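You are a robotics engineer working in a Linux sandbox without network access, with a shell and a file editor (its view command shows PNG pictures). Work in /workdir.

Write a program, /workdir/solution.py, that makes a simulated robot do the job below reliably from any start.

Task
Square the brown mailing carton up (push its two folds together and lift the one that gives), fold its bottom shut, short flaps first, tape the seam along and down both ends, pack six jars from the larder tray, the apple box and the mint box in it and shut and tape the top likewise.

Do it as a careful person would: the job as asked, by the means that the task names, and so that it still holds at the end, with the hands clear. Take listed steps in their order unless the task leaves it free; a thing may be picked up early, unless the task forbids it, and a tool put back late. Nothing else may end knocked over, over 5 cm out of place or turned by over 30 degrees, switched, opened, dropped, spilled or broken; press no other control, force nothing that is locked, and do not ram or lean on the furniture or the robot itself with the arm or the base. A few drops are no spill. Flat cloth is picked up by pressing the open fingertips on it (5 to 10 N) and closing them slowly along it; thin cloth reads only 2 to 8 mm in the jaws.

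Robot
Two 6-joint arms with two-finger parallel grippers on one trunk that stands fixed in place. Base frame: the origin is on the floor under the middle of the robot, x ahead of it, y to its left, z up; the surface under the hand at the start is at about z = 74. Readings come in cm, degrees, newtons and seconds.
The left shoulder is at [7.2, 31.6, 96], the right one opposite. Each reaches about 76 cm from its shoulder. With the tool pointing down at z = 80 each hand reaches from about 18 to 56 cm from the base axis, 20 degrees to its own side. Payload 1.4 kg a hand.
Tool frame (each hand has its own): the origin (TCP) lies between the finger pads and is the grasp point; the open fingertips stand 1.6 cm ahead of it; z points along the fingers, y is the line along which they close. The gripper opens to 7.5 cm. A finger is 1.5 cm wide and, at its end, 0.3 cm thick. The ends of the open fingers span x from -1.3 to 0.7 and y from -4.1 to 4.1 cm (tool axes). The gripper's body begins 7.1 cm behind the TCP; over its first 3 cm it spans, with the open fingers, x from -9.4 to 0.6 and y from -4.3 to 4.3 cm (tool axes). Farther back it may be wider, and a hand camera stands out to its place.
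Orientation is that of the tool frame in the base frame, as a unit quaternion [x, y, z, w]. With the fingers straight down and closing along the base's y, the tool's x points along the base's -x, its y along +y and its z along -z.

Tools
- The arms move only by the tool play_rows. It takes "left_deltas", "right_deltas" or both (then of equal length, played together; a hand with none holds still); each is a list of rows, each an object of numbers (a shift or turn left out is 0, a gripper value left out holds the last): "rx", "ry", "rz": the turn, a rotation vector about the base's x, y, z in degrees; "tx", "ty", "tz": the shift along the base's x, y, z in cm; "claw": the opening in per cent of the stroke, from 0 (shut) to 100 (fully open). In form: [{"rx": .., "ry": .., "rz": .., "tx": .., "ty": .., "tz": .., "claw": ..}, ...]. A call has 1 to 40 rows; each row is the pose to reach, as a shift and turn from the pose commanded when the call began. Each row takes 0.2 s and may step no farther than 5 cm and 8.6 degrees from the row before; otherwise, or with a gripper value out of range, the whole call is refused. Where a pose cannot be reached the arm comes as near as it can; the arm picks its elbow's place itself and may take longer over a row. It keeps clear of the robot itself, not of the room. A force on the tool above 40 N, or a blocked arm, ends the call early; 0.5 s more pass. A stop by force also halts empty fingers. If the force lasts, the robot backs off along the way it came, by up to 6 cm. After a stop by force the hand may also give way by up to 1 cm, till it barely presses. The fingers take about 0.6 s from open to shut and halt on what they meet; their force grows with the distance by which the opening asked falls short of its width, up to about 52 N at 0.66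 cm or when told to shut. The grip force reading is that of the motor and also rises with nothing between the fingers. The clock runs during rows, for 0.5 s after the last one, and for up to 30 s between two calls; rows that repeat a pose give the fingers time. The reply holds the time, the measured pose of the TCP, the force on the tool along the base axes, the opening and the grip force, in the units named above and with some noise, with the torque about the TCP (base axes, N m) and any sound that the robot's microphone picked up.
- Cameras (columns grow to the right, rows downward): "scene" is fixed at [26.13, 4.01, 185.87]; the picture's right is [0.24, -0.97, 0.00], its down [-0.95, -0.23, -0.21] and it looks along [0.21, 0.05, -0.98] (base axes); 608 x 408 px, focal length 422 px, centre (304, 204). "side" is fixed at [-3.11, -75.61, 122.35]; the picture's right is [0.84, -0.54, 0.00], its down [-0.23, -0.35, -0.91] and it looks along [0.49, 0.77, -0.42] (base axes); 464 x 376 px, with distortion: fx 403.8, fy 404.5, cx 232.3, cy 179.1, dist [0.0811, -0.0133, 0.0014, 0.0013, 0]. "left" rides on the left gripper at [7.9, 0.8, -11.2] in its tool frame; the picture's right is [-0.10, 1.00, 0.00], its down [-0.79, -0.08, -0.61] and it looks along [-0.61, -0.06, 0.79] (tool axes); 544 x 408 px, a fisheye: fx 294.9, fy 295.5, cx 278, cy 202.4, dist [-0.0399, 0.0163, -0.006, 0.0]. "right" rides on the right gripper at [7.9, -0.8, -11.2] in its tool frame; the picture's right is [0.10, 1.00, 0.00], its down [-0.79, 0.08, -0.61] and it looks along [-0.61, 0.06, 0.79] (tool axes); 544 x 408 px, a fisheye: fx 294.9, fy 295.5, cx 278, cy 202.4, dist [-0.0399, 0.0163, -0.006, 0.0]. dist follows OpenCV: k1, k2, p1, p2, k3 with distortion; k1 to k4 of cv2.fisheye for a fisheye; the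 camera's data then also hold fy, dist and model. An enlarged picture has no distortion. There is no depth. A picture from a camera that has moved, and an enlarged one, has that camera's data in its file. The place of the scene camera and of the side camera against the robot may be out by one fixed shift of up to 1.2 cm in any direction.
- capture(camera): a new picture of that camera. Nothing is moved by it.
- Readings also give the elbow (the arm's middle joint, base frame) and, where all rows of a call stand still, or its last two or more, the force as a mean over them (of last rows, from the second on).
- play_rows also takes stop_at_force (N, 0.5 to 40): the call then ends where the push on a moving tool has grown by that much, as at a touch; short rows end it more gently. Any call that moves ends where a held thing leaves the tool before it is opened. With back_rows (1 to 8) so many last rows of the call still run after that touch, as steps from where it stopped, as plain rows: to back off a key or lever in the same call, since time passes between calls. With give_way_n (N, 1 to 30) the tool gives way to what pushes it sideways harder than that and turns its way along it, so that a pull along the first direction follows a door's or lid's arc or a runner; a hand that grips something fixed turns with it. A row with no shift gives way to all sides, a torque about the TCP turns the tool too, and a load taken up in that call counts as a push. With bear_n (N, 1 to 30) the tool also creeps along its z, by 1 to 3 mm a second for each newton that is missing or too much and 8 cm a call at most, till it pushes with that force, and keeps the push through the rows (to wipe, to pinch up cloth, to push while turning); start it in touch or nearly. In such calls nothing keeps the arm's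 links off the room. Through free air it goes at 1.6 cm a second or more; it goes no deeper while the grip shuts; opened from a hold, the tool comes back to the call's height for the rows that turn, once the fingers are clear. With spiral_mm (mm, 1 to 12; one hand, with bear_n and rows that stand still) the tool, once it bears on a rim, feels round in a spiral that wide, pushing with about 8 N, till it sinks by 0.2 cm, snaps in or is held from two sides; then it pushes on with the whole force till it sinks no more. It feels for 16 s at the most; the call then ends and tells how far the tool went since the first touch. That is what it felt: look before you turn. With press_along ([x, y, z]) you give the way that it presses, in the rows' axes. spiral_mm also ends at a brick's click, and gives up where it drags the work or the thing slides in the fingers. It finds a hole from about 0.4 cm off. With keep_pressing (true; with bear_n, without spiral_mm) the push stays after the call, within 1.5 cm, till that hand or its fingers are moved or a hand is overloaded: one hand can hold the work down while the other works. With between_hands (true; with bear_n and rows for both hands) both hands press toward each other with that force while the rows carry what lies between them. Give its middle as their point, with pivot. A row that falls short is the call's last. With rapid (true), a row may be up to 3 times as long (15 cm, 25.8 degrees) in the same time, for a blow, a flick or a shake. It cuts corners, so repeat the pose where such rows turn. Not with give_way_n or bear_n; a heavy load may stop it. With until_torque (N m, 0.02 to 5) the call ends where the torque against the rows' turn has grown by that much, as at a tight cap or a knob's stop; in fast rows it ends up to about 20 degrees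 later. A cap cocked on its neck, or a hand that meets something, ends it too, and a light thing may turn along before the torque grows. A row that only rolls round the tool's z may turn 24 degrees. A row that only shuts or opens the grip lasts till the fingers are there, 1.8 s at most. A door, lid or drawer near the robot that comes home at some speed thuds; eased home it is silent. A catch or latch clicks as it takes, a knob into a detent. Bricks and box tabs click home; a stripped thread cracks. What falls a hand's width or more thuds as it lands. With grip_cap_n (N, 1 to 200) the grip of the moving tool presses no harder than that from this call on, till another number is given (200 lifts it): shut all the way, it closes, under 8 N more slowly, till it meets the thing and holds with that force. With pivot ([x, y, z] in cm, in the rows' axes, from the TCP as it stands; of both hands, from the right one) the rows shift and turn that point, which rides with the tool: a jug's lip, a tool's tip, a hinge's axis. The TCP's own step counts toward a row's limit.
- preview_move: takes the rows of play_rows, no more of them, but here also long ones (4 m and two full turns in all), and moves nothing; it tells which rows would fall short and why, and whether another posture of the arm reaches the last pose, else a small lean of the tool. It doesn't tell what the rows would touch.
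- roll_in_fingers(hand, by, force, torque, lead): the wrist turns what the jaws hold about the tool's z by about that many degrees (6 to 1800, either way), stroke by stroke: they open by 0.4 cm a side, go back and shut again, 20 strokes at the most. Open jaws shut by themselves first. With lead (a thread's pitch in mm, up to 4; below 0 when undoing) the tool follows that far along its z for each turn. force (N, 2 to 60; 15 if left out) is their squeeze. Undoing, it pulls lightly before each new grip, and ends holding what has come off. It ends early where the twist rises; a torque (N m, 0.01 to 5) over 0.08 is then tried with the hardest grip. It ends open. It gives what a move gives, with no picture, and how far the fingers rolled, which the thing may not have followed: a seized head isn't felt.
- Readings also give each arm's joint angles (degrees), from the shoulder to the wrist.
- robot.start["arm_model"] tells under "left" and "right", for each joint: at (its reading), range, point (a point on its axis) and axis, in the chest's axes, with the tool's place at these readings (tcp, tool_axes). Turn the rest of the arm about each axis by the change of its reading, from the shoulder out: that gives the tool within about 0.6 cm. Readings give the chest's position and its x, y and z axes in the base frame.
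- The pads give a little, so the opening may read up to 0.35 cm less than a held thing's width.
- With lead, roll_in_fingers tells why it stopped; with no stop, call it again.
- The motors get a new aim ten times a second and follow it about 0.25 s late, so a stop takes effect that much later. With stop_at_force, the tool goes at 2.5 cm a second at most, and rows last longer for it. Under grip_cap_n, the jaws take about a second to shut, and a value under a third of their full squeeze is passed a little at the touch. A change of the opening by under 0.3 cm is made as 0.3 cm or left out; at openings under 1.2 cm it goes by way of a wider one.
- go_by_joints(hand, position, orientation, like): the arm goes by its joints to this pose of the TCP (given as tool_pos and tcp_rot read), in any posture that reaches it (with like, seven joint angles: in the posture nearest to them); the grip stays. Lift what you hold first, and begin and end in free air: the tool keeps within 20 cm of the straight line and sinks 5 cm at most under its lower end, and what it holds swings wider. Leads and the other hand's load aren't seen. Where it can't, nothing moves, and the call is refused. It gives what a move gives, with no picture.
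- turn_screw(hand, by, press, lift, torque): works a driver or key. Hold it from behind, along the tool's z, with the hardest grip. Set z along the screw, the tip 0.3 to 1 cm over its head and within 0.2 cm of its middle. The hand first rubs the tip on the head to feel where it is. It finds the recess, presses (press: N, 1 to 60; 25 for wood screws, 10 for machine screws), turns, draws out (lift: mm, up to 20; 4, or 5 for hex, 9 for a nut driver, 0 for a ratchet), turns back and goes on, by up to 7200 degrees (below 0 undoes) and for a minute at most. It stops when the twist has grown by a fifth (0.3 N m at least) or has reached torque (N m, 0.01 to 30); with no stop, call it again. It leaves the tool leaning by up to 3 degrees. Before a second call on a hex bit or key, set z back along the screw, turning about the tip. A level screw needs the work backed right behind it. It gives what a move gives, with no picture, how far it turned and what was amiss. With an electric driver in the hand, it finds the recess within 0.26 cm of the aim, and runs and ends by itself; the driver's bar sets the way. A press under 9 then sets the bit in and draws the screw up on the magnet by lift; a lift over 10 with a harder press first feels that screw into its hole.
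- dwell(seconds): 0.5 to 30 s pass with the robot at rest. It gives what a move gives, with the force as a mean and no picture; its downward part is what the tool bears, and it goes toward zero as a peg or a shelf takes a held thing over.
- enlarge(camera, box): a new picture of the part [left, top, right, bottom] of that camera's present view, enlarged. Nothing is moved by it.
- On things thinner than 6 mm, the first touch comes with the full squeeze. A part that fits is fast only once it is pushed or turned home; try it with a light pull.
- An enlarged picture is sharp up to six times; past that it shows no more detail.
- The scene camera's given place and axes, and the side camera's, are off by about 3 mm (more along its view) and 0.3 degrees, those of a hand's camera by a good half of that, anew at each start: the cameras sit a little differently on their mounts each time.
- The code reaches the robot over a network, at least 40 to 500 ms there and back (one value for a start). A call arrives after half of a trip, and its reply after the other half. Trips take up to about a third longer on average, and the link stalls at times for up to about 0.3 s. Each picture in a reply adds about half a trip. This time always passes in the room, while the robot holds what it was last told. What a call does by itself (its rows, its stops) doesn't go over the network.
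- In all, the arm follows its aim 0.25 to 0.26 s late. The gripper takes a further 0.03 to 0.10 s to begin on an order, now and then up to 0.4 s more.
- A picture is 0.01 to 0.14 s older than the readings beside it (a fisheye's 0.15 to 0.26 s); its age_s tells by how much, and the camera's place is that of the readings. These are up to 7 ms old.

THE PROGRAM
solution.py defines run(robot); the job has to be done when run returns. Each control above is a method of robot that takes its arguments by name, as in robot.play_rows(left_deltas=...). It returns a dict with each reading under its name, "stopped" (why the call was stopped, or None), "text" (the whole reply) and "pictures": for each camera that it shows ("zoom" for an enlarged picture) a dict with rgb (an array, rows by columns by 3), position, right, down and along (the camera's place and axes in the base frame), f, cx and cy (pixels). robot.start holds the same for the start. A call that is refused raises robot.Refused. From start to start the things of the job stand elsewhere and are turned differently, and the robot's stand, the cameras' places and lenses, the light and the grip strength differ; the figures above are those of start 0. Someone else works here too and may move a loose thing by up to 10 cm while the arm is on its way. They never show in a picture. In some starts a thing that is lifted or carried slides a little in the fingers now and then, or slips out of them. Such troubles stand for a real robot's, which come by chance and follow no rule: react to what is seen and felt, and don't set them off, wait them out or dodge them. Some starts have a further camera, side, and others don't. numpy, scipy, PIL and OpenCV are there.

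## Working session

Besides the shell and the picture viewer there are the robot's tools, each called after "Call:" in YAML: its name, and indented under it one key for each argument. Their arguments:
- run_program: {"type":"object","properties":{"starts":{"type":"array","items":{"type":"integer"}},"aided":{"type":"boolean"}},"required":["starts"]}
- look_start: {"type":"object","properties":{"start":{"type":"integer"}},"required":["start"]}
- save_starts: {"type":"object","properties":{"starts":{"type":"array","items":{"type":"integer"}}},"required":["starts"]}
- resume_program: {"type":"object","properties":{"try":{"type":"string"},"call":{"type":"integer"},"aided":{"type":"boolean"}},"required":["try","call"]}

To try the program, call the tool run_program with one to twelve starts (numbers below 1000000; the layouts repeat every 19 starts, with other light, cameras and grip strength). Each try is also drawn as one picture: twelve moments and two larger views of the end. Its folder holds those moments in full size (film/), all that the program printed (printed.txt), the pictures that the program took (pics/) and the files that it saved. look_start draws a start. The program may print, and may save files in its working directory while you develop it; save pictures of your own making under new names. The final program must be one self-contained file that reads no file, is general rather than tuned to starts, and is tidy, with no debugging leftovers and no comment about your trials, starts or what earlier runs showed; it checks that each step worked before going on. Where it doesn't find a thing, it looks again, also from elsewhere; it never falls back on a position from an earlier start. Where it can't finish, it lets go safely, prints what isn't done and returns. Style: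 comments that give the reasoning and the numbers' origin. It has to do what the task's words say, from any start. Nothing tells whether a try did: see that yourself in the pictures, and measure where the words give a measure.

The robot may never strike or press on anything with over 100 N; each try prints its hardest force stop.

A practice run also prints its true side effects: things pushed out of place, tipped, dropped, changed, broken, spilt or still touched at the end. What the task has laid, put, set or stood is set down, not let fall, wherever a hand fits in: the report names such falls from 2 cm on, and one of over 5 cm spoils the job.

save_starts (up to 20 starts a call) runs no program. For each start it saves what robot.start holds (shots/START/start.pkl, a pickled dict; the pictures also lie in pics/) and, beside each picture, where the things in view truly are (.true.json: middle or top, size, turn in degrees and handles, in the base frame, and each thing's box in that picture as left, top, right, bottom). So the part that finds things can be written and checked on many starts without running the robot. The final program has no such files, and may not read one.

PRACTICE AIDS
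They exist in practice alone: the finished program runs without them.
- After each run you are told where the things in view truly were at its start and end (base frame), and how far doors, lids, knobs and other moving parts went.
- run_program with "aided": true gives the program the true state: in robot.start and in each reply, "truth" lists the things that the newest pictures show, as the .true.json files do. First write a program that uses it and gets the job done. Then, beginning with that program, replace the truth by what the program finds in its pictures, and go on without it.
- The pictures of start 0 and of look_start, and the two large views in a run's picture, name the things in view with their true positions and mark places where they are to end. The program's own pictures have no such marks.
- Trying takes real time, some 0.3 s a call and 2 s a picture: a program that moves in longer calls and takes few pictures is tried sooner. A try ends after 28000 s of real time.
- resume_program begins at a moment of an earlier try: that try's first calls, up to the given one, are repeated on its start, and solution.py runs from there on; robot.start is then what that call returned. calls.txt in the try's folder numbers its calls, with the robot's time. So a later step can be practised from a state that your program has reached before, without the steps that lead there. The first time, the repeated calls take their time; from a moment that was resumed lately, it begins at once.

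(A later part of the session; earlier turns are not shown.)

```bash
cd /workdir && cat src/c_see.py src/c_things.py src/d_calib.py
```

```text
# ---------------------------------------------------------------- perception

def blur(a, sigma):
    return cv2.GaussianBlur(a, (0, 0), sigma)


def disc(radius):
    n = 2 * max(1, int(round(radius))) + 1
    return cv2.getStructuringElement(cv2.MORPH_ELLIPSE, (n, n))


def pick(image, px, mode=cv2.INTER_LINEAR):
    """The image's values at an array of pixels of any shape."""
    flat = np.ascontiguousarray(px, np.float32).reshape(-1, 2)
    n = len(flat)
    flat = np.pad(flat, ((0, -n % 1024), (0, 0))).reshape(-1, 1024, 2)
    out = cv2.remap(image, flat, None, mode)
    return out.reshape((-1,) + image.shape[2:])[:n].reshape(px.shape[:-1] + image.shape[2:])


def sample(view, pts, mask=None):
    """Colours of base-frame points in a view, and which of them it shows."""
    px = view.pixel(pts)
    if mask is None:
        mask = np.pad(np.ones(np.subtract(view.rgb.shape[:2], 4), np.uint8), 2)
    seen = (pick(mask, px, cv2.INTER_NEAREST) > 0) & ((pts - view.pose.p) @ view.pose.R[:, 2] > 1)
    return pick(view.rgb, px).astype(np.float32), seen


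def grid(frame, xs, ys, res):
    """Points of a frame's x-y plane laid out as a map: x up, y to the left."""
    X, Y = np.meshgrid(np.arange(xs[1], xs[0], -res), np.arange(ys[1], ys[0], -res), indexing="ij")
    return frame(np.stack([X, Y, np.zeros_like(X)], -1))


class BenchMap(View):
    """Enlarged scene pictures joined into one that looks straight down from the scene camera's place."""
    RES = 0.15
    XS, YS = (12.0, 88.0), (-72.0, 68.0)

    def __init__(self, tiles):
        self.points = grid(Pose((0, 0, TABLE)), self.XS, self.YS, self.RES)
        total, weight = 0.0, 0.0
        for tile in tiles:
            colours, seen = sample(tile, self.points)
            w = cv2.distanceTransform(seen.astype(np.uint8), cv2.DIST_L2, 3)
            total, weight = total + colours * w[..., None], weight + w
        self.seen = weight > 0
        eye = tiles[0].pose.p
        View.__init__(self, dict(
            rgb=(total / np.maximum(weight, 1e-3)[..., None]).round().astype(np.uint8), position=eye,
            right=-EY, down=-EX, along=-EZ, f=(eye[2] - TABLE) / self.RES,
            cx=(self.YS[1] - eye[1]) / self.RES + 0.5, cy=(self.XS[1] - eye[0]) / self.RES + 0.5))


def map_bench(rig):
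    """Covers the bench with enlarged scene pictures of about 0.13 cm a pixel."""
    scene = rig.look("scene")
    height, width = scene.rgb.shape[:2]
    px = scene.pixel(grid(Pose((0, 0, TABLE)), (18, 80), (-64, 58), 3.0)).reshape(-1, 2)
    px = px[np.all((px > 0) & (px < (width, height)), axis=1)]
    size = np.minimum(1.0, 0.13 * scene.f[0] / (scene.pose.p[2] - TABLE)) * vec(width, height)
    low, high = px.min(0), px.max(0)
    steps = [np.linspace(low[k], max(low[k], high[k] - size[k]), 1 + math.ceil(max(0, high[k] - low[k] - size[k]) / (size[k] - 6)))
             for k in (0, 1)]
    tiles = []
    for u in steps[0]:
        for v in steps[1]:
            corner = np.minimum(vec(u, v), vec(width, height) - size)
            if np.all((px >= corner) & (px <= corner + size), axis=1).sum() > 3:
                tiles.append(rig.zoom("scene", [*corner, *(corner + size)]))
    return BenchMap(tiles)


def log_colours(rgb):
    """Logarithms, so that a step between two colours is as strong in dim light as in bright."""
    return np.log(np.asarray(rgb, np.float32) + 8)


def find_flat_carton(bench):
    """The flat carton's frame (x toward its top flaps, y toward its left fold) by its outline, creases and two slots."""
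    res, best = 0.2, (-np.inf, None)

    def score_map(frame, half):
        pts = grid(frame, (-half, half), (-half - 6, half + 6), res)
        img = blur(log_colours(sample(bench, pts)[0]), 0.8)
        across, along = (np.minimum(np.linalg.norm(g, axis=-1), 0.06) for g in np.gradient(img, axis=(0, 1)))
        grey = img.mean(-1)
        slot = np.clip(np.minimum(np.roll(grey, 4, 1), np.roll(grey, -4, 1)) - grey, 0, 0.4)
        crease = np.clip(np.minimum(np.roll(grey, 4, 0), np.roll(grey, -4, 0)) - grey, -0.05, 0.08)

        def line(image, x, y, dx, dy):
            mean = cv2.blur(image, (max(1, round(dy / res)), max(1, round(dx / res))))
            return ndimage.shift(mean, (x / res, y / res), order=0)

        total = 0.0
        for s in (-1, 1):
            total = (total + np.log(0.01 + line(across, s * FLAT_WIDE / 2, 0, 0, FLAT_LONG - 2))
                     + np.log(0.01 + line(along, 0, s * FLAT_LONG / 2, FLAT_WIDE - 2, 0))
                     + np.log(0.03 + line(slot, s * 8.7, FLAT_LONG / 2 - WIDE - 0.1, 6, 0))
                     + np.log(0.07 + line(crease, s * DEEP / 2, 0, 0, FLAT_LONG - 2)))
        k = np.unravel_index(np.argmax(total), total.shape)
        return total[k], Pose(pts[k], frame.R)

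    for yaw in np.arange(-40, 40.1, 2.0):
        best = max(best, score_map(place(43, 0, yaw, TABLE + 1.1), 36), key=lambda b: b[0])
    rough = best[1]
    for turn in np.arange(-1.5, 1.6, 0.5):
        best = max(best, score_map(rough.turned(EZ, turn), 16), key=lambda b: b[0])
    return place(*best[1].p[:2], heading(best[1].R[:, 0]))


# Jars and boxes have their origin in the middle of their top; the gun has it at the front of its handle, x toward the roller.
JAR_RADIUS, JAR_HEIGHT, LID_HEIGHT, TRAY_FLOOR = 2.5, 6.6, 1.3, 0.4
BOX = vec(5.6, 3.4, 7.2)
GUN_Z, HUB, ROLLER, ROLLER_RADIUS = 2.9, vec(5.9, 2.5, 0), vec(16.45, -3.4, 0), 1.2


def drum(middle, radius, low, high):
    a = np.linspace(0, 2 * np.pi, 28, endpoint=False)
    return np.vstack([np.column_stack([radius * np.cos(a), radius * np.sin(a), np.full_like(a, z)]) for z in (low, high)]) + middle


def brick(low, high):
    return np.array(list(itertools.product(*(np.linspace(a, b, 3) for a, b in zip(low, high)))))


LID_SOLIDS = [drum((0, 0, 0), JAR_RADIUS - 0.1, -LID_HEIGHT, 0)]
JAR_SOLIDS = [drum((0, 0, 0), JAR_RADIUS - 0.1, -JAR_HEIGHT + 0.2, 0)]
BOX_SOLIDS = [brick(BOX * (-0.5, -0.5, -1), BOX * (0.5, 0.5, 0))]
LABEL_SOLIDS = [brick((-2.3, -1.7, -4.5), (2.3, 1.7, -1.6))]
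HANDLE = np.vstack([brick((-13, -1.1, -0.8), (0, 1.1, 0.8)), brick((-13, -0.6, -1.3), (0, 0.6, 1.3))])
GUN_SOLIDS = [drum(HUB, 3.75, 2.4, 2.5), HANDLE]


def tints(view):
    """Red over green and green over blue, as logarithms and counted from the colour that the bench has in this camera."""
    c = blur(log_colours(view.rgb), 0.7)
    return c[..., 0] - c[..., 1] - view.wood[0], c[..., 1] - c[..., 2] - view.wood[1]


def wood_tint(colours):
    c = log_colours(colours).reshape(-1, 3)
    return np.median(c[:, :2] - c[:, 1:], axis=0)


def likeness(view, colour):
    """From 0 to 1. Against the wood, red reads (0.6, -0.25), green (-0.5, 0.05), and lids and tape (0.2, 0.45)."""
    a, b = tints(view)
    margins = {"red": (a - b - 0.42, a - 0.2), "green": (-0.27 - a, b + 0.22), "gold": (1.3 * (b - 0.2), 0.3 - a + b)}[colour]
    return np.clip(0.5 + 2.5 * np.minimum(*margins), 0, 1)


def colour_image(view, colours, near):
    """The likeness to any of these colours; with "label" among them, gaps as wide as a label (3.3 cm) are filled in."""
    image = np.max([likeness(view, c) for c in colours if c != "label"], axis=0)
    if "label" in colours:
        image = cv2.morphologyEx(image, cv2.MORPH_CLOSE, disc(min(1.9 * cm_in_pixels(view, near), 40)))
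    return image


def silhouette(view, balls, grow=0.0):
    """The pixels that these balls cover."""
    mask = np.zeros(view.rgb.shape[:2], np.uint8)
    for ball in balls:
        if (ball[:3] - view.pose.p) @ view.pose.R[:, 2] > 1:
            middle = np.clip(view.pixel(ball[:3]), -4000, 4000).round().astype(int)
            cv2.circle(mask, tuple(map(int, middle)), int((ball[3] + grow) * cm_in_pixels(view, ball[:3])), 1, -1)
    return mask > 0


def outline(view, points, n=48):
    """Evenly spread pixels on the outline of a convex solid, with the outward directions."""
    hull = cv2.convexHull(view.pixel(points).astype(np.float32))[:, 0]
    edges = np.roll(hull, -1, 0) - hull
    lengths = np.linalg.norm(edges, axis=1) + 1e-6
    ends = np.cumsum(lengths)
    along = (np.arange(n) + 0.5) / n * ends[-1]
    k = np.searchsorted(ends, along)
    way = edges[k] / lengths[k, None]
    return hull[k] + way * (along - ends[k] + lengths[k])[:, None], way[:, ::-1] * (1, -1)


def cm_in_pixels(view, point):
    return view.f[0] / ((point - view.pose.p) @ view.pose.R[:, 2] if not view.model else np.linalg.norm(point - view.pose.p))


def outline_score(view, image, solids, pose, reach):
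    """How much more of a colour lies just inside than just outside the solids' outlines (1 at best)."""
    px, out = (np.vstack(v) for v in zip(*(outline(view, pose(solid)) for solid in solids)))
    steps = reach * cm_in_pixels(view, pose.p) * vec(-1, -0.6, -0.25, 0.25, 0.6, 1)
    at = px + steps[:, None, None] * out
    values = ndimage.map_coordinates(image, [at[..., 1], at[..., 0]], order=1)
    return values[:3].mean() - values[3:].mean()


def nudged(pose, v):
    """The pose moved over the bench by v[:2] and turned by v[2] tenths of a radian."""
    return pose.shifted(vec(v[0], v[1], 0)).turned(EZ, 5.73 * v[2]) if len(v) > 2 else pose.shifted(vec(*v, 0))


def climb(score, pose, step, freedoms=3):
    """The best pose near this one, and its score."""
    first = np.vstack([np.zeros(freedoms), step * np.eye(freedoms)])
    best = optimize.minimize(lambda v: -score(nudged(pose, v)), first[0], method="Nelder-Mead",
                             options=dict(initial_simplex=first, xatol=0.04 * step, fatol=1e-3))
    return nudged(pose, best.x), -best.fun


def blobs(view, image, z, middle, half, radius):
    """Places at a height where a colour fills a disc of this radius, the fullest first."""
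    res = 0.25
    pts = grid(Pose((*middle[:2], z)), (-half, half), (-half, half), res)
    ahead = (pts - view.pose.p) @ view.pose.R[:, 2] > 1
    flat = pick(image, view.pixel(pts)) * ahead
    kernel = disc(radius / res).astype(np.float32)
    filled = blur(cv2.filter2D(flat, -1, kernel / kernel.sum()), 3)
    found = []
    while filled.max() > 0.45 and len(found) < 24:
        k = np.unravel_index(filled.argmax(), filled.shape)
        found.append(pts[k])
        filled[np.linalg.norm(pts - pts[k], axis=-1) < max(2 * radius, 3.5)] = 0
    return found


class Rest:
    """One way in which a thing can rest, by its axes and the height of its middle, and what it then looks like.

    parts are (weight, colours, solids); the first one's colours fill a disc of the given radius round the point blob.
    It looks the same after a turn by period degrees (0 if it is round), and is believed from the score least on.
    """

    def __init__(self, R, middle, height, parts, blob, radius, period, least):
        self.pose, self.middle, self.parts, self.blob = tip_at(height * EZ, R, middle), middle, parts, vec(*blob)
        self.radius, self.period, self.least = radius, period, least

    def guesses(self, point, eye):
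        if not self.period:
            return [tip_at(point, self.pose.R, self.blob)]
        # A blob may also be of a side, which shows nearer to the camera.
        away = unit(vec(*(point - eye)[:2], 0)) * self.pose(self.blob)[2]
        return [tip_at(point + d * away, rot(EZ, yaw) @ self.pose.R, self.blob) for d in (0, 0.2, 0.4) for yaw in range(0, self.period, 8)]

    def sightings(self, view, near, half, floor=TABLE, others=()):
        """(score, pose) wherever a view shows such a thing within half cm of a place, other things aside; the best first."""
        shown = ~silhouette(view, np.vstack([np.zeros((0, 4))] + [t.shape() for t in others]), 0.4)
        images = [colour_image(view, colours, near) * shown for _, colours, _ in self.parts]

        def score(reach, pose):
            return sum(w * outline_score(view, image, solids, pose, reach) for (w, _, solids), image in zip(self.parts, images))

        wide, fine, freedoms = functools.partial(score, 1.0), functools.partial(score, 0.35), 3 if self.period else 2
        fits, kept = [], []
        for point in blobs(view, images[0], floor + self.pose(self.blob)[2], near, half, self.radius):
            for guess in sorted(self.guesses(point, view.pose.p), key=wide)[-3:]:
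                fits.append(climb(fine, climb(wide, guess, 0.7, freedoms)[0], 0.25, freedoms)[::-1])
        for found, pose in sorted(fits, key=lambda f: -f[0]):
            if found > self.least and all(np.linalg.norm(pose(self.middle) - p(self.middle)) > 3 for _, p in kept):
                kept.append((found, pose))
        return kept


def find_bench_edges(bench):
    """The x of the bench's front edge and the y of its right end: the floor is greyer than the wood."""
    wood = tints(bench)[1] > -0.14
    edges = []
    for axis, band in ((0, np.abs(bench.points[..., 1]) < 45), (1, np.abs(bench.points[..., 0] - 55) < 14)):
        votes = np.where(band & bench.seen, np.where(wood, 1.0, -1.0), 0.0).sum(1 - axis)
        edges.append(np.take(bench.points, np.argmax(np.cumsum(votes)), axis)[0, axis])
    return edges


# --------------------------------------------------------------- calibration

def grain(rgb, valid, sigma):
    """The wood's pattern without light and shade: a band pass, scaled to even contrast."""
    g, k = log_colours(rgb.mean(-1)), valid.astype(np.float32)
    d = (blur(g * k, sigma) / (blur(k, sigma) + 1e-4) - blur(g * k, 3 * sigma) / (blur(k, 3 * sigma) + 1e-4)) * k
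    return d / np.sqrt(blur(d * d, 5 * sigma) / (blur(k, 5 * sigma) + 1e-3) + 0.006 ** 2)


def beside_fingers(view):
    """Mask of a hand picture without the black gripper and the lens's dark corners."""
    dark = cv2.morphologyEx((view.rgb.max(-1) < 60).astype(np.uint8), cv2.MORPH_OPEN, np.ones((7, 7), np.uint8))
    mask = 1 - cv2.dilate(dark, np.ones((15, 15), np.uint8))
    mask[300:] = mask[:3] = mask[:, :3] = mask[:, -3:] = 0
    return mask


def locate_camera(bench, bare, view, pivot):
    """A hand camera's true pose, found by laying its picture of the bench over the map; None if they don't match."""
    res, first = bench.RES, view.pose
    col, row = bench.pixel(vec(*(first.p + 10 * first.R[:, 2])[:2], TABLE)).astype(int)
    part = (slice(max(row - 200, 0), row + 200), slice(max(col - 200, 0), col + 200))
    pts, rgb, known = bench.points[part], bench.rgb[part].astype(np.float32), bare[part]
    near = np.linalg.norm(pts[..., :2] - first.p[:2], axis=-1) < 1.3 * (first.p[2] - TABLE)
    mask = beside_fingers(view)

    # The error is mostly a turn about the fingertips: try each yaw, and let a shift stand in for the tilt.
    wood, best = np.pad(grain(rgb[::2, ::2], known[::2, ::2], 1.0), 14), (-np.inf, None)
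    for yaw in np.arange(-9, 9.1, 1.5):
        view.pose = first.turned(EZ, yaw, pivot)
        colours, seen = sample(view, pts[::2, ::2], mask)
        match = cv2.matchTemplate(wood, grain(colours, seen & near[::2, ::2], 1.0), cv2.TM_CCORR)
        shift = (14 - np.array(np.unravel_index(match.argmax(), match.shape))) * 2 * res
        best = max(best, (match.max(), view.pose.shifted(vec(*shift, 0))), key=lambda b: b[0])
    view.pose = best[1]

    # Gauss-Newton on all six freedoms; places that don't correlate (things, shadows) lose their weight.
    for sigma, skip, rounds in ((1.5, 2, 8), (1.0, 2, 6), (1.2, 1, 5)):
        p, k, n = pts[::skip, ::skip], known[::skip, ::skip], near[::skip, ::skip]
        a = grain(rgb[::skip, ::skip], k, sigma)
        for _ in range(rounds):
            colours, seen = sample(view, p, mask)
            b = grain(colours, seen & n & k, sigma)
            use = cv2.erode((seen & n & k).astype(np.uint8), np.ones((5, 5), np.uint8)) > 0
            alike = (blur(a * b, 8 * sigma) / np.sqrt(blur(a * a, 8 * sigma) * blur(b * b, 8 * sigma) + 1e-3))[use]
            if use.sum() < 1000:
                return None
            weight = np.clip(alike, 0, 1) ** 3 / (1 + (a - b)[use] ** 2)
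            slope = -np.stack(np.gradient((a + b) / 2), -1)[use] / (res * skip)
            ray = p[use] - view.pose.p
            normal = np.column_stack([slope, -(slope * ray[:, :2]).sum(1) / ray[:, 2]])
            J = np.hstack([normal, np.radians(np.cross(ray, normal))])
            change = 1.3 * np.linalg.solve(J.T @ (J * weight[:, None]) + np.eye(6), J.T @ (weight * (b - a)[use]))
            view.pose = Pose(view.pose.p + change[:3], from_rotvec(change[3:]) @ view.pose.R)
    good = (alike > 0.6).sum() > 8000 and np.abs(change).max() < 0.04
    return view.pose if good else None


def fit_arms(shots, nadir):
    """Both arms' models and the map's scale from (side, joints, read tool pose, read camera pose, true camera pose)."""
    def misfits(x):
        models = {s: ArmModel(s, ArmModel.USUAL + x[14 * k:14 * k + 14] * ArmModel.SPREAD) for k, s in enumerate(SIDES)}
        rows = []
        for side, q, read, camera, found in shots:
            guess = models[side].true_pose(q, read) @ models[side].mount @ read.inv() @ camera
            place_ = nadir + (1 + 0.006 * x[28]) * (guess.p - nadir)
            rows.append(np.r_[(found.p - place_) / 0.07, rotvec(found.R @ guess.R.T) / 0.15])
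        return models, np.array(rows)

    x = np.zeros(29)
    for loss in ("linear", "cauchy"):
        x = optimize.least_squares(lambda v: np.r_[misfits(v)[1].ravel(), v], x, loss=loss, f_scale=2.5, max_nfev=8).x
    models, rows = misfits(x)
    return models, 0.006 * x[28], np.sqrt((rows ** 2).mean(1))


# Looks for the left arm (the right one mirrors them): place, heading, lean, and turns about the tool's x and z.
CALIBRATION_LOOKS = (((38, 44, 96), 45, 15, 10, 0), ((52, 36, 94), -25, 25, -15, -20), ((54, 20, 93), 10, 15, 15, -35),
                     ((46, 16, 95), -45, 25, 0, 15), ((32, 18, 91), -10, 0, -15, -45), ((30, 30, 97), 0, 20, 20, 55),
                     ((44, 40, 92), 15, 5, -20, 50), ((28, 44, 93), 50, 5, 0, -40))


def calibrate(rig, bench, bare):
    """The motors' readings are some degrees off: measure both arms against the scene camera's map."""
    shots, wood = [], {s: [] for s in SIDES}
    for rise in (0.0, 2.5):
        for (x, y, z), yaw, lean, swing, roll in CALIBRATION_LOOKS:
            goals = {}
            for side in SIDES:
                s = hand_sign(side)
                goals[side] = Pose((x - rise, s * y, z + rise), down(s * yaw, lean) @ rot(EX, s * swing) @ rot(EZ, s * roll))
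            rig.move(**goals, step=4.5, turn=8.2, hold=1)
            for side, arm in rig.arms.items():
                view = rig.look(side)
                camera = arm.read @ (arm.at @ arm.model.mount).inv() @ view.pose
                found = locate_camera(bench, bare, view, arm.at.p)
                if found is not None:
                    shots.append((side, arm.q, arm.read, camera, found))
                    points = bench.points[bare][::40]
                    colours, seen = sample(view, points, beside_fingers(view))
                    wood[side].append(bench.wood + wood_tint(colours[seen]) - wood_tint(sample(bench, points[seen])[0]))
        models, scale, misfit = fit_arms(shots, vec(*bench.pose.p[:2], TABLE))
        good = [sum(shot[0] == side and m < 2.5 for shot, m in zip(shots, misfit)) for side in SIDES]
        if min(good) >= 4:
            break
    else:
        raise Failed("the hand cameras could not be matched with the scene camera")
    for side, arm in rig.arms.items():
        arm.refit(models[side])
        rig.wood[side] = np.median(wood[side], axis=0)
    # A map that came out too large was taken from lower down than the camera's data say.
    rig.scene_drop = (bench.pose.p[2] - TABLE) * scale / (1 + scale)
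    bench.pose = bench.pose.shifted(-rig.scene_drop * EZ)
```

```bash
cd /workdir && cat src/e_world.py src/e_xfit.py
```

```text
# ------------------------------------------------------- things and their holds

HOVER = 7.0       # the height over a grip from which a thing is looked at, and to which it is lifted
UPRIGHT, ON_SIDE, ON_FACE, UPSIDE_DOWN = np.eye(3), rot(EY, 90), rot(EX, 90), rot(EX, 180)


def claw_for(gap):
    return 100 * min(gap, STROKE) / STROKE


def ring(middle, radius, n, size):
    return np.array([[*(middle + radius * level(360 * k / n)), size] for k in range(n)])


def top_grip(yaw, lean):
    """The pads on the upper 1.8 cm of a jar or box; the hand leans toward its camera."""
    return tip_at(vec(0, 0, -0.7), down(yaw, -lean), vec(-0.3, 0, 0.5))


class Thing:
    """A loose thing. Its kind has a shape (balls), a weight (N) that acts at its middle, and its rests, the proper one first.

    home is where it was first taken from; a fallen one may lie in any rest.
    """
    squeeze, lift = 200, HOVER

    def __init__(self, name, pose=None):
        self.name, self.pose, self.home, self.fallen = name, pose, None, False

    @property
    def centre(self):
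        return self.pose(self.middle)

    @property
    def rest(self):
        return max(self.rests, key=lambda r: r.pose.R[2] @ self.pose.R[2])

    def shape(self, pose=None):
        return placed(pose or self.pose, self.balls)

    def distance(self, balls):
        return Balls(self.shape()).distance(balls)

    def carried(self, grip):
        """The room that it needs in the tool's frame."""
        return self.shape(grip.inv())

    def grips(self):
        """By its top while it stands; else across its middle, at a slant that lets the hand stand it up."""
        if self.rest is self.rests[0]:
            return [top_grip(yaw, -lean) for lean in range(0, 71, 10) for yaw in self.yaws]
        return [tip_at(self.middle, down(yaw, s * lean), vec(-0.3, 0, 0.7))
                for lean in (40, 55, 30, 70, 90, 110, 125, 145, 170) for s in (1, -1) for yaw in self.yaws]


class Jar(Thing):
    weight, middle, tall, yaws = 1.5, vec(0, 0, -JAR_HEIGHT / 2), JAR_HEIGHT, range(0, 360, 30)
    balls = np.vstack([ring(vec(0, 0, z), JAR_RADIUS - 0.8, 8, 0.8) for z in (-0.8, -5.8)] + [chain((0, 0, -2.5), (0, 0, -4.1), JAR_RADIUS)])
    whole = [(0.7, ("gold", "red", "label"), JAR_SOLIDS), (0.3, ("gold",), LID_SOLIDS)]
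    rests = [Rest(UPRIGHT, middle, JAR_HEIGHT / 2, [(1, ("gold",), LID_SOLIDS)], (0, 0, 0), 2.1, 0, 0.4),
             Rest(ON_SIDE, middle, JAR_RADIUS, whole, middle, 2.1, 360, 0.3),
             Rest(UPSIDE_DOWN, middle, JAR_HEIGHT / 2, whole, middle, 2.1, 0, 0.3)]

    def jaws(self, grip):
        """Its width between the fingers in this grip."""
        return 2 * JAR_RADIUS


class Box(Thing):
    weight, middle, tall, yaws = 0.5, vec(0, 0, -BOX[2] / 2), BOX[2], range(0, 360, 90)
    balls = np.column_stack([brick(BOX * (-0.5, -0.5, -1) + 0.7, BOX * (0.5, 0.5, 0) - 0.7), np.full(27, 0.85)])
    squeeze = 12      # light card is spoilt by a hard grip

    def __init__(self, name, colour):
        Thing.__init__(self, name)
        whole = [(1, (colour, "label"), BOX_SOLIDS)]
        # The label sits nearer to the top, which tells the ends of a lying box apart.
        self.rests = [Rest(UPRIGHT, self.middle, BOX[2] / 2, whole, (0, 0, 0), 1.5, 180, 0.36),
                      Rest(ON_FACE, self.middle, BOX[1] / 2, whole + [(-0.1, (colour,), LABEL_SOLIDS)], self.middle, 1.5, 360, 0.4),
                      Rest(ON_SIDE, self.middle, BOX[0] / 2, whole, self.middle, 1.5, 180, 0.4)]

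    def jaws(self, grip):
        return BOX[0] if abs(grip.R[0, 1]) > 0.7 else BOX[1]


class Gun(Thing):
    weight, middle, lift = 3.7, vec(4, 1.5, 0), 14      # lifted high, as its nose may droop in the fingers
    balls = np.vstack([ring(HUB + z * EZ, 4.0, 14, 1.35) for z in (-1.5, 1.3)] + [
        chain((-12, 0, 0), (0, 0, 0), 1.3), chain(ROLLER - 1.7 * EZ, ROLLER + 1.7 * EZ, ROLLER_RADIUS),
        chain((15.5, 0, -2), (15.5, 0, 2), 0.9), chain((16, -3, -2.2), (1, -2, -2.2), 0.7),
        chain((15.5, 0, -2.2), (9, 2, -2.2), 0.7), chain((-0.6, 0, -2.2), (-0.6, 3.4, -2.2), 0.7)])
    rests = [Rest(UPRIGHT, middle, GUN_Z, [(1, ("red",), GUN_SOLIDS)], HUB + 2.5 * EZ, 3.3, 360, 0.42)]

    def jaws(self, grip):
        return 2.2

    def carried(self, grip):
        """That includes 30 degrees of droop."""
        return placed(grip.inv(), np.vstack([self.balls, self.shape(Pose().turned(EY, 30, grip.p))[::2]]))

    def grips(self):
        """Where it lies at first, it can only be reached with the camera toward the handle's end."""
        return [Pose((-3.4, 0, z), rot(EX, roll) @ down(0, lean)) for roll in (0, 20, -20) for z in (-0.7, 0.2)
                for lean in (25, 12, 38, 50)] + [TAPE_GRIP]


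# The carton's frame lies under its middle, z toward the flaps that are worked on, x toward the left arm.
# The flaps are named by the way they face; FIRST and SECOND are the long ones in the order of folding.
NEAR, FAR, FIRST, SECOND = range(4)
FACING = (EX, -EX, -EY, EY)
HALF_LONG, HALF_WIDE, HINGE_TO_EDGE = (LONG + CARD) / 2, (WIDE + CARD) / 2, 7.6
# Height of the long flaps' hinges with the carton on its open flaps, and on its shut bottom; the short ones' lie 0.4 lower.
ON_FLAPS, ON_BOTTOM, FLOOR = 17.2, 9.8, 0.75


def flap_frame(flap, height, angle):
    """At the middle of a flap's hinge: x out of its outer face, z toward its free edge. Upright is 0 degrees, shut 90."""
    out, short = FACING[flap], flap in (NEAR, FAR)
    along = np.cross(EZ, out)
    hinge = out * (HALF_LONG if short else HALF_WIDE) + (height - 0.4 * short) * EZ
    return Pose(hinge, np.column_stack([out, along, EZ])).turned(along, -angle)


def on_flap(flap, height, angle, radius, shift=0.0):
    return flap_frame(flap, height, angle)(CARD / 2, 0, radius) + shift


class Carton:
    """The opened carton; skew is the angle by which its walls are out of square."""

    def __init__(self, pose, height, angles=(0, 0, 0, 0), skew=0.0, taped=False):
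        self.pose, self.height, self.angles, self.skew, self.taped = pose, height, list(angles), skew, taped

    @property
    def lying(self):
        return self.pose.R[2, 2] < 0.5

    @property
    def middle(self):
        return self.pose(0, 0, self.height - DEEP / 2)

    def changed(self, pose=None, skew=None, flap=None, angle=None):
        angles = [angle if k == flap else a for k, a in enumerate(self.angles)]
        return Carton(pose or self.pose, self.height, angles, self.skew if skew is None else skew, self.taped)

    def released(self):
        """With neither hand nor tape on them, flaps spring back to some 55 degrees; a long one keeps the short ones down."""
        angles = [a if k < FIRST and self.angles[FIRST] > 30 else min(a, 55) for k, a in enumerate(self.angles)]
        return Carton(self.pose, self.height, angles, self.skew)

    def panels(self):
        """The four walls and the four flaps, each as its frame (see flap_frame), half width and length."""
        sin, cos = level(self.skew)[1::-1]
        along, across = WIDE / 2 * sin, WIDE / 2 * (1 - cos)
        sheared = [Pose(across * EY).turned(EZ, self.skew, LONG / 2 * FACING[k] + across * EY) for k in (NEAR, FAR)]
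        sheared += [Pose((along, 2 * across, 0)), Pose((-along, 0, 0))]
        walls = [(k, 180, ((WIDE, LONG)[k >= FIRST] + CARD * cos) / 2, self.height - 0.4 * (k < FIRST)) for k in range(4)]
        flaps = [(k, a, (7.2, LONG / 2)[k >= FIRST], HINGE_TO_EDGE) for k, a in enumerate(self.angles)]
        return [(self.pose @ sheared[k] @ flap_frame(k, self.height, a), half, length) for k, a, half, length in walls + flaps]

    def distance(self, balls):
        return min(Block(frame @ Pose((0, 0, length / 2)), (CARD, 2 * half, length)).distance(balls) for frame, half, length in self.panels())


# Squaring, in the flat carton's frame. The lower long wall stays on the bench; the short wall to its right swings up.
LEFT_STOP, RIGHT_LIFT = vec(-0.3, -0.3, 1.6), vec(-0.3, -STROKE / 2, 1.6)
SWING_Y = FLAT_LONG / 2 - LONG
FLAT = 2        # degrees at which the short walls of the flat carton stand


def drag(side, rise=0.0):
    """Shut fingertips on top of the flat carton; leaning, they reach further."""
    return tip_at(vec(-2, 11 * hand_sign(side), 1.0 + rise), down(0, 20, -30 * hand_sign(side)))


def left_stop(apart=0.0, rise=0.0):
    """The shut left fingers stand on the bench at the left fold, leaning out so that the wall can rise past them."""
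    return tip_at(vec(-2, FLAT_LONG / 2 + apart, 0.33 + rise), rot(EX, -30) @ down(), LEFT_STOP)


def right_lift(angle, apart=0.0, rise=0.0):
    """The outer right finger's inner face on the right fold, with the short wall raised to this angle."""
    fold = vec(-2, SWING_Y, 0.23 + rise) + rot(EX, -angle) @ vec(0, -WIDE, 0) - apart * EY
    return tip_at(fold, rot(EX, 14 + angle / 6) @ down(), RIGHT_LIFT)


def right_straddle(angle, lean=12, drop=1.45):
    """The right hand astride the upper right corner: one finger beside the short wall, the other on top of the carton."""
    a = math.radians(angle)
    corner = vec(-2, SWING_Y - WIDE * math.cos(a), 0.7 + WIDE * math.sin(a))
    point = corner + vec(0, drop / math.tan(a) - CARD / math.sin(a), -drop)
    return tip_at(point, rot(EY, -22) @ rot(EX, lean) @ down(), RIGHT_LIFT)


def tube(flat, angle):
    """The carton that lay flat there, its bottom flaps toward the robot, with its short walls raised to this angle."""
    middle = vec(FLAT_WIDE / 2, SWING_Y + LONG / 2 - WIDE / 2 * math.cos(math.radians(angle)), WIDE / 2 + CARD)
    return Carton(flat @ Pose(middle, np.column_stack([EY, -EZ, -EX])), ON_FLAPS, skew=angle - 90)


SLANTS = (42, 36, 48, 30, 54)


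def flap_hold(height, slant, bend):
    """The left hand on the upper long flap. It comes in at a slant and bends the flap out, as a level wrist is out of reach."""
    hold = Pose((0.5, -HALF_WIDE, height + 5.9), tool_axes(rot(EY, slant) @ -EZ, EX))
    return hold.turned(EX, bend, vec(0, -HALF_WIDE, height))


def raising(carton, goal, slant):
    """The left hand's way from the carton as it lies or stands to where it is to stand; the carton keeps 2 cm above the bench."""
    tall, start = carton.height + HINGE_TO_EDGE, carton.pose
    middle, hull = vec(0, 0, tall / 2), brick((-11, -7.85, 0), (11, 7.85, tall))
    turn, path = wrap(heading(goal.R[:, 0]) - heading(start.R[:, 0])), []
    for t in np.linspace(0, 1, 13):
        R = rot(EZ, t * turn) @ start.R @ rot(EX, 90 * t * carton.lying)
        pose = tip_at((1 - t) * start(middle) + t * goal(middle), R, middle)
        pose = pose.shifted((TABLE + 2 * min(1, 8 * t) - pose(hull)[:, 2].min()) * EZ)
        path.append(pose @ flap_hold(carton.height, slant, (18 - 8 * t) * carton.lying))
    return path


# Folding, in the carton's frame. The empty carton weighs 1 N and a flap resists with 3 to 4 N, so every
# push on a flap has to point mostly downward, or the carton slides or tips.
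TIP_EDGE = vec(0.3, 0, 1.6)
FORK_X = {FIRST: 8.2, SECOND: 6.5}


def short_fold(flap, height, angle):
    """The nearly level backs of the shut right fingers on a short flap's edge; late in the fold, their tips on its face."""
    R = rot(EX, -14 if flap == FAR else -8) @ down(heading(-FACING[flap]), -30)
    up_the_back = np.interp(angle, [0, 45, 65, 75], [3, 2.4, 2, 0])
    point = on_flap(flap, height, angle, np.interp(angle, [65, 75], [HINGE_TO_EDGE, 5.6]), -0.5 * EY)
    return tip_at(point, R, vec(-0.5, 0, 1.6) + up_the_back * vec(-0.69, 0, -0.72))


def bar(height, rise):
    """The right hand laid on its back: fingertips and heel, 11 cm apart, hold both short flaps down."""
    return tip_at(vec(5.8, 2.8, height - 0.22 + rise), rot(EX, -2 * max(rise - 2, 0)) @ down(180, -35), vec(-0.5, 0, 1.6))


def fork(flap, height, angle, wider=0.0):
    """The left hand astride a long flap, and its opening. The outer pad bears on the edge, where it does not slip,
    and the inner fingertip keeps it there; then the hand stands up and opens, so that both tips end on the lid."""
    out = FACING[flap]
    axis = np.cross(out, EZ)
    if flap == FIRST:
        gap = np.interp(angle, [0, 10, 20, 30, 40, 52, 62, 72, 82, 90], [3.1, 2.25, 1.65, 1.2, 0.8, 0.8, 1.7, 2.6, 3.1, 3.3])
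    else:
        gap = np.interp(angle, [0, 20, 40, 52, 62, 72, 90], [3.6, 2.6, 2.0, 2.0, 3.4, 4.8, 4.8])
    roll = np.interp(angle, [0, 52, 62, 72, 82, 90], [50, 50, 44, 22, 8, 0])
    R = rot(axis, roll) @ down(180, 58)
    depth = np.interp(angle, [0, 40, 60, 80], [1.8, 1.6, 1.6, 1.9])
    point = on_flap(flap, height, angle, HINGE_TO_EDGE, FORK_X[flap] * EX) - depth * rot(axis, max(angle, roll)) @ EZ
    return tip_at(point, R, vec(0.5, np.sign(out @ R[:, 1]) * (gap + wider) / 2, 1.6)), gap + wider


def pin(height):
    """The shut right fingers on the first long flap."""
    return tip_at(on_flap(FIRST, height, 90, 5.8, -2 * EX), down(-90, 18), TIP_EDGE)


def corner_holds(height):
    """The left fingers on the lid's near corner. The hand leans far out, so that the forearm passes beside the gun's handle;
    the fingers stay side by side, since the edge of one that lies flat on the lid digs into it."""
    return [tip_at(vec(9.3, -6.3, height + 0.25), rot(level(90 + toward), -lean) @ down(toward + roll), TIP_EDGE)
            for lean, toward, roll in ((55, 140, 30), (60, 140, 15), (64, 130, 15))]


# Only with the camera over the roll can the arm reach all the poses of taping.
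TAPE_GRIP = Pose((-1.6, 0, -0.7), down(180))
# The roller's way round the near corner (x, height over the lid, the gun's pitch), clear of the corner itself.
ROUND_CORNER = ((10.3, 1.5, 38), (12.2, 1.5, 44), (13.1, 0.6, 48), (13.1, -1.3, 50))


def gun_at(height, x, z, pitch, y=0.0):
    """The gun in the carton's frame, by its roller's place over the lid; at no pitch it hangs straight down."""
    R = rot(EY, pitch) @ np.column_stack([-EZ, -EX, EY])
    return tip_at(vec(x, y, height + 0.25 + z), R, ROLLER)


# Where the standing carton's end walls are pinched to lay it down: level with its weight, and 4 cm beside it.
PINCH = vec(0, 4, 10.8)
PINCH_TIPS = dict(left=vec(-0.5, 0, 1.6), right=vec(0.6, 0, 1.6))
PINCH_LYING = PINCH[1] + HALF_WIDE + CARD / 2       # its height when the carton lies
PINCH_CLEAR = 17.5                                  # and when the carton's farthest corner swings 1.5 cm over the bench


def pinch(side, axis, apart=0.0):
    """One corner of a shut hand's tips on an end wall, so that the carton can swing round the axis frame's x."""
    R = down(160, 60) @ rot(EZ, -90) if side == "left" else down(-40, 55) @ rot(EZ, 65)
    return axis @ tip_at((HALF_LONG + CARD / 2 + apart) * hand_sign(side) * EX, R, PINCH_TIPS[side])


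def beside_pinch(side, axis):
    pose = pinch(side, axis, 2)
    return pose.shifted(3 * EZ - 5 * pose.R[:, 2])


def laid_down(spot):
    """The taped carton as it lies with its pinched places over this spot, its open flaps toward the robot."""
    return Carton(spot @ Pose((0, PINCH[2] - ON_BOTTOM - HINGE_TO_EDGE, HALF_WIDE + CARD / 2), np.column_stack([EX, -EZ, EY])), ON_BOTTOM)


# Places in the carton for six jars and then the boxes: x, y, the hand's heading, its lean toward the camera, and the offset
# at which it comes down. They are the outcome of a numerical search for the widest gap, 0.9 cm, that hand and load keep
# on their way down from the flaps and from what is packed before.
Slot = collections.namedtuple("Slot", "x y yaw lean dx dy")
SLOTS = [Slot(*s) for s in (
    (4.3, 4.7, 279, 2, -0.8, -1.2), (7.9, 0.3, 169, 3, -0.6, -0.7), (4.3, -4.4, 133, 10, -1.5, 0.7), (0.9, -0.1, 186, 0, -1.5, 0),
    (-2.0, -4.7, 90, 3, -2.9, 0.9), (-1.5, 4.7, 274, 3, -2.9, -0.9), (-7.7, -2.6, 363, 23, 0.5, 2.0), (-7.2, 4.0, 309, 5, 0.2, -0.6))]


def slot_pose(slot, tall):
    return Pose((slot.x, slot.y, FLOOR + tall), rot(EZ, slot.yaw))


# ----------------------------------------------------------- seeing the carton

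class EdgeMap:
    """The straight edges of a picture, as vectors at twice their direction, so that an edge's two senses are one."""

    def __init__(self, view, hidden):
        self.view = view
        c = blur(log_colours(view.rgb), 0.8)
        # Card and wood differ more in tint than in brightness.
        gy, gx = np.gradient(2 * c - c.mean(-1, keepdims=True), axis=(0, 1))
        xx, yy, xy = (blur((a * b).mean(-1), 1.0) for a, b in ((gx, gx), (gy, gy), (gx, gy)))
        size = np.sqrt(xx + yy) + 1e-6
        shown = (~hidden).astype(np.float32)
        field = np.dstack([yy - xx, -2 * xy]) * (shown / (size * (size + 0.015)))[..., None]
        # Taking off the wider neighbourhood leaves nothing of the wood's grain.
        self.fine, self.coarse = (np.dstack([(blur(field, a) - blur(field, b)) * gain * shown[..., None], shown])
                                  for a, b, gain in ((1.0, 6.0, 1.6), (2.5, 10.0, 2.0)))

    def score(self, points, ways, weights, shifts=np.zeros(3), coarse=False):
        """The length of edge (cm) found at these points, less a fifth of what is in view; one for each shift."""
        step = self.view.pixel(points + 0.1 * ways) - self.view.pixel(points)
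        u, v = step.T / (np.linalg.norm(step, axis=1) + 1e-9)
        wanted = np.column_stack([u * u - v * v, 2 * u * v, np.full(len(u), -0.2)]) * weights[:, None]
        found = pick(self.coarse if coarse else self.fine, self.view.pixel(points + shifts[..., None, :]))
        return (found * wanted).sum((-1, -2))


def carton_lines(carton, panels):
    """The carton's edges as (start, end, plainness, panel); an unbent crease hardly shows."""
    for k, (frame, half, length) in enumerate(panels):
        if k < 4:
            # A wall's frame is that of a flap folded down inside, so its x points inward.
            across = [(-0.1, length, 1.0)] + [(-0.2, DEEP - 0.8 * (k < FIRST), 0.3)] * (carton.height == ON_FLAPS)
        else:
            across = [(0.1, 0, np.interp(abs(carton.angles[k - 4]), [10, 40], [0.3, 1]))]
            across += [(0, length - TAPE_WIDTH / 2, 0.4) if carton.taped and k - 4 >= FIRST else (0, length, 1.0)]
        for x, z, weight in across:
            yield frame(x, -half, z), frame(x, half, z), weight, k
        for y in (-half, half):
            yield frame(0, y, 0), frame(0, y, length), 1.0, k


def carton_edges(carton, eye):
    """Points along the edges that the carton does not itself hide from the eye, their directions and weights (cm as seen)."""
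    panels, rows = carton.panels(), []
    for a, b, weight, k in carton_lines(carton, panels):
        size = np.linalg.norm(np.cross(b - a, unit(a + b - 2 * eye)))
        n = math.ceil(size / 0.8)
        rows.append(np.column_stack([a + np.outer((np.arange(n) + 0.5) / n, b - a), np.tile([*unit(b - a), weight * size / n, k], (n, 1))]))
    rows = np.vstack(rows)
    for k, (frame, half, length) in enumerate(panels):
        p, e = frame.inv()(rows[:, :3]), frame.inv()(eye)
        t = p[:, 0] / (p[:, 0] - e[0] + 1e-9)
        hit = np.abs(p + t[:, None] * (e - p) - (0, 0, length / 2))
        rows = rows[(rows[:, 7] == k) | (np.abs(p[:, 0]) < 0.22) | (t < 0) | (hit[:, 1] > half + 0.1) | (hit[:, 2] > length / 2 + 0.1)]
    points, ways, weights = rows[:, :3], rows[:, 3:6], rows[:, 6]

    # Edges that fall together in the picture share one edge's worth.
    sight = points - eye
    sight /= np.linalg.norm(sight, axis=1, keepdims=True)
    normal = np.cross(sight, ways)
    normal /= np.linalg.norm(normal, axis=1, keepdims=True) + 1e-9
    seen = sight * np.linalg.norm(points.mean(0) - eye)
    i, j = spatial.cKDTree(seen).query_pairs(1.0, output_type="ndarray").T
    apart = seen[i] - seen[j]
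    aside = (apart * normal[i]).sum(1)
    along = np.sqrt(np.maximum((apart ** 2).sum(1) - aside ** 2, 0))
    alike = np.maximum(1 - along / 0.8, 0) * np.exp(-(aside / 0.45) ** 2) * (normal[i] * normal[j]).sum(1) ** 8
    crowd = weights + np.bincount(i, alike * weights[j], len(rows)) + np.bincount(j, alike * weights[i], len(rows))
    return points, ways, weights / np.maximum(crowd / 0.8, 1)


Fit = collections.namedtuple("Fit", "score share carton")


def fit_carton(edges, guess, reach, turn, flaps=(), skews=()):
    """The carton within reach cm and turn degrees of the guess that the edges bear out best, with the length and
    the share of its edges that are found. The named flaps may have any angle, and the walls any of the skews."""
    eye, middle = edges.view.pose.p, guess.middle

    def doubt(c):
        """In cm of edge: what it takes to believe in a change."""
        return (3 * min(np.linalg.norm(c.middle - middle) / 4, 1) + 3 * min(c.pose.gap(guess.pose)[1] / 12, 1)
                + 0.05 * abs(c.skew - guess.skew) + 0.08 * np.minimum(np.abs(np.subtract(c.angles, guess.angles)), 60).sum())

    def score(c):
        return edges.score(*carton_edges(c, eye)) - doubt(c)

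    def slide(c, coarse):
        points, ways, weights = carton_edges(c, eye)

        def moved_score(pose):
            move = pose @ Pose(-middle)
            return edges.score(move(points), ways @ move.R.T, weights, coarse=coarse) - doubt(c.changed(move @ c.pose))

        return c.changed(climb(moved_score, Pose(middle), 0.3 if coarse else 0.15)[0] @ Pose(-middle) @ c.pose)

    def bend(c):
        for flap in flaps:
            c = max((c.changed(flap=flap, angle=a) for a in [c.angles[flap], *range(-24, 109, 4)]), key=score)
        # Of a lying carton mostly the upper wall shows, so that keeps its place.
        shifts = [WIDE / 2 * (level(c.skew) - level(s))[1] * c.lying for s in skews]
        return max([c] + [c.changed(c.pose @ Pose(d * EX), s) for d, s in zip(shifts, skews)], key=score)

    span = np.arange(-reach, reach + 0.01, 0.5)
    shifts = np.stack(np.meshgrid(span, span, [0.0]), -1).reshape(-1, 3)
    trials = []
    for yaw in np.arange(-turn, turn + 0.01, 2.5):
        pose = guess.pose.turned(EZ, yaw, middle)
        scores = edges.score(*(a[::2] for a in carton_edges(guess.changed(pose), eye)), shifts, True)
        trials += [(scores[k], pose.shifted(shifts[k])) for k in np.argsort(-scores)[:8]]
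    starts = [guess.pose]
    for _, pose in sorted(trials, key=lambda t: -t[0]):
        if len(starts) < 4 and all(pose.gap(p)[0] > 1.1 or pose.gap(p)[1] > 4 for p in starts[1:]):
            starts.append(pose)
    fits = sorted((slide(slide(guess.changed(pose), True), False) for pose in starts), key=score)
    found = max((slide(bend(c), False) for c in fits[-2:]), key=score)
    points, ways, weights = carton_edges(found, eye)
    in_view = weights @ pick(edges.fine, edges.view.pixel(points))[:, 2]
    length = edges.score(points, ways, weights)
    return Fit(length, length / (in_view + 5), found)


def find_held_gun(view, gun):
    """The held gun's pose by the dark ring round its hub, if that shows near where it should be; else None."""
    edges = EdgeMap(view, np.zeros(view.rgb.shape[:2], bool))
    ways = np.array([level(a) for a in range(0, 360, 4)])
    points, ways = HUB + 2.4 * EZ + 3.85 * ways, np.cross(EZ, ways)

    def score(pose):
        return edges.score(pose(points), ways @ pose.R.T, np.full(len(ways), 1 / len(ways)))

    # In the jaws it can only slide along its handle, and droop.
    tries = [gun @ Pose((x, 0, z)).turned(EY, droop, TAPE_GRIP.p) for x in np.arange(-1.5, 3.1, 0.15)
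             for z in (-0.4, 0, 0.4) for droop in range(-12, 13, 3)]
    found = max(tries, key=score)
    return found, score(found)
```

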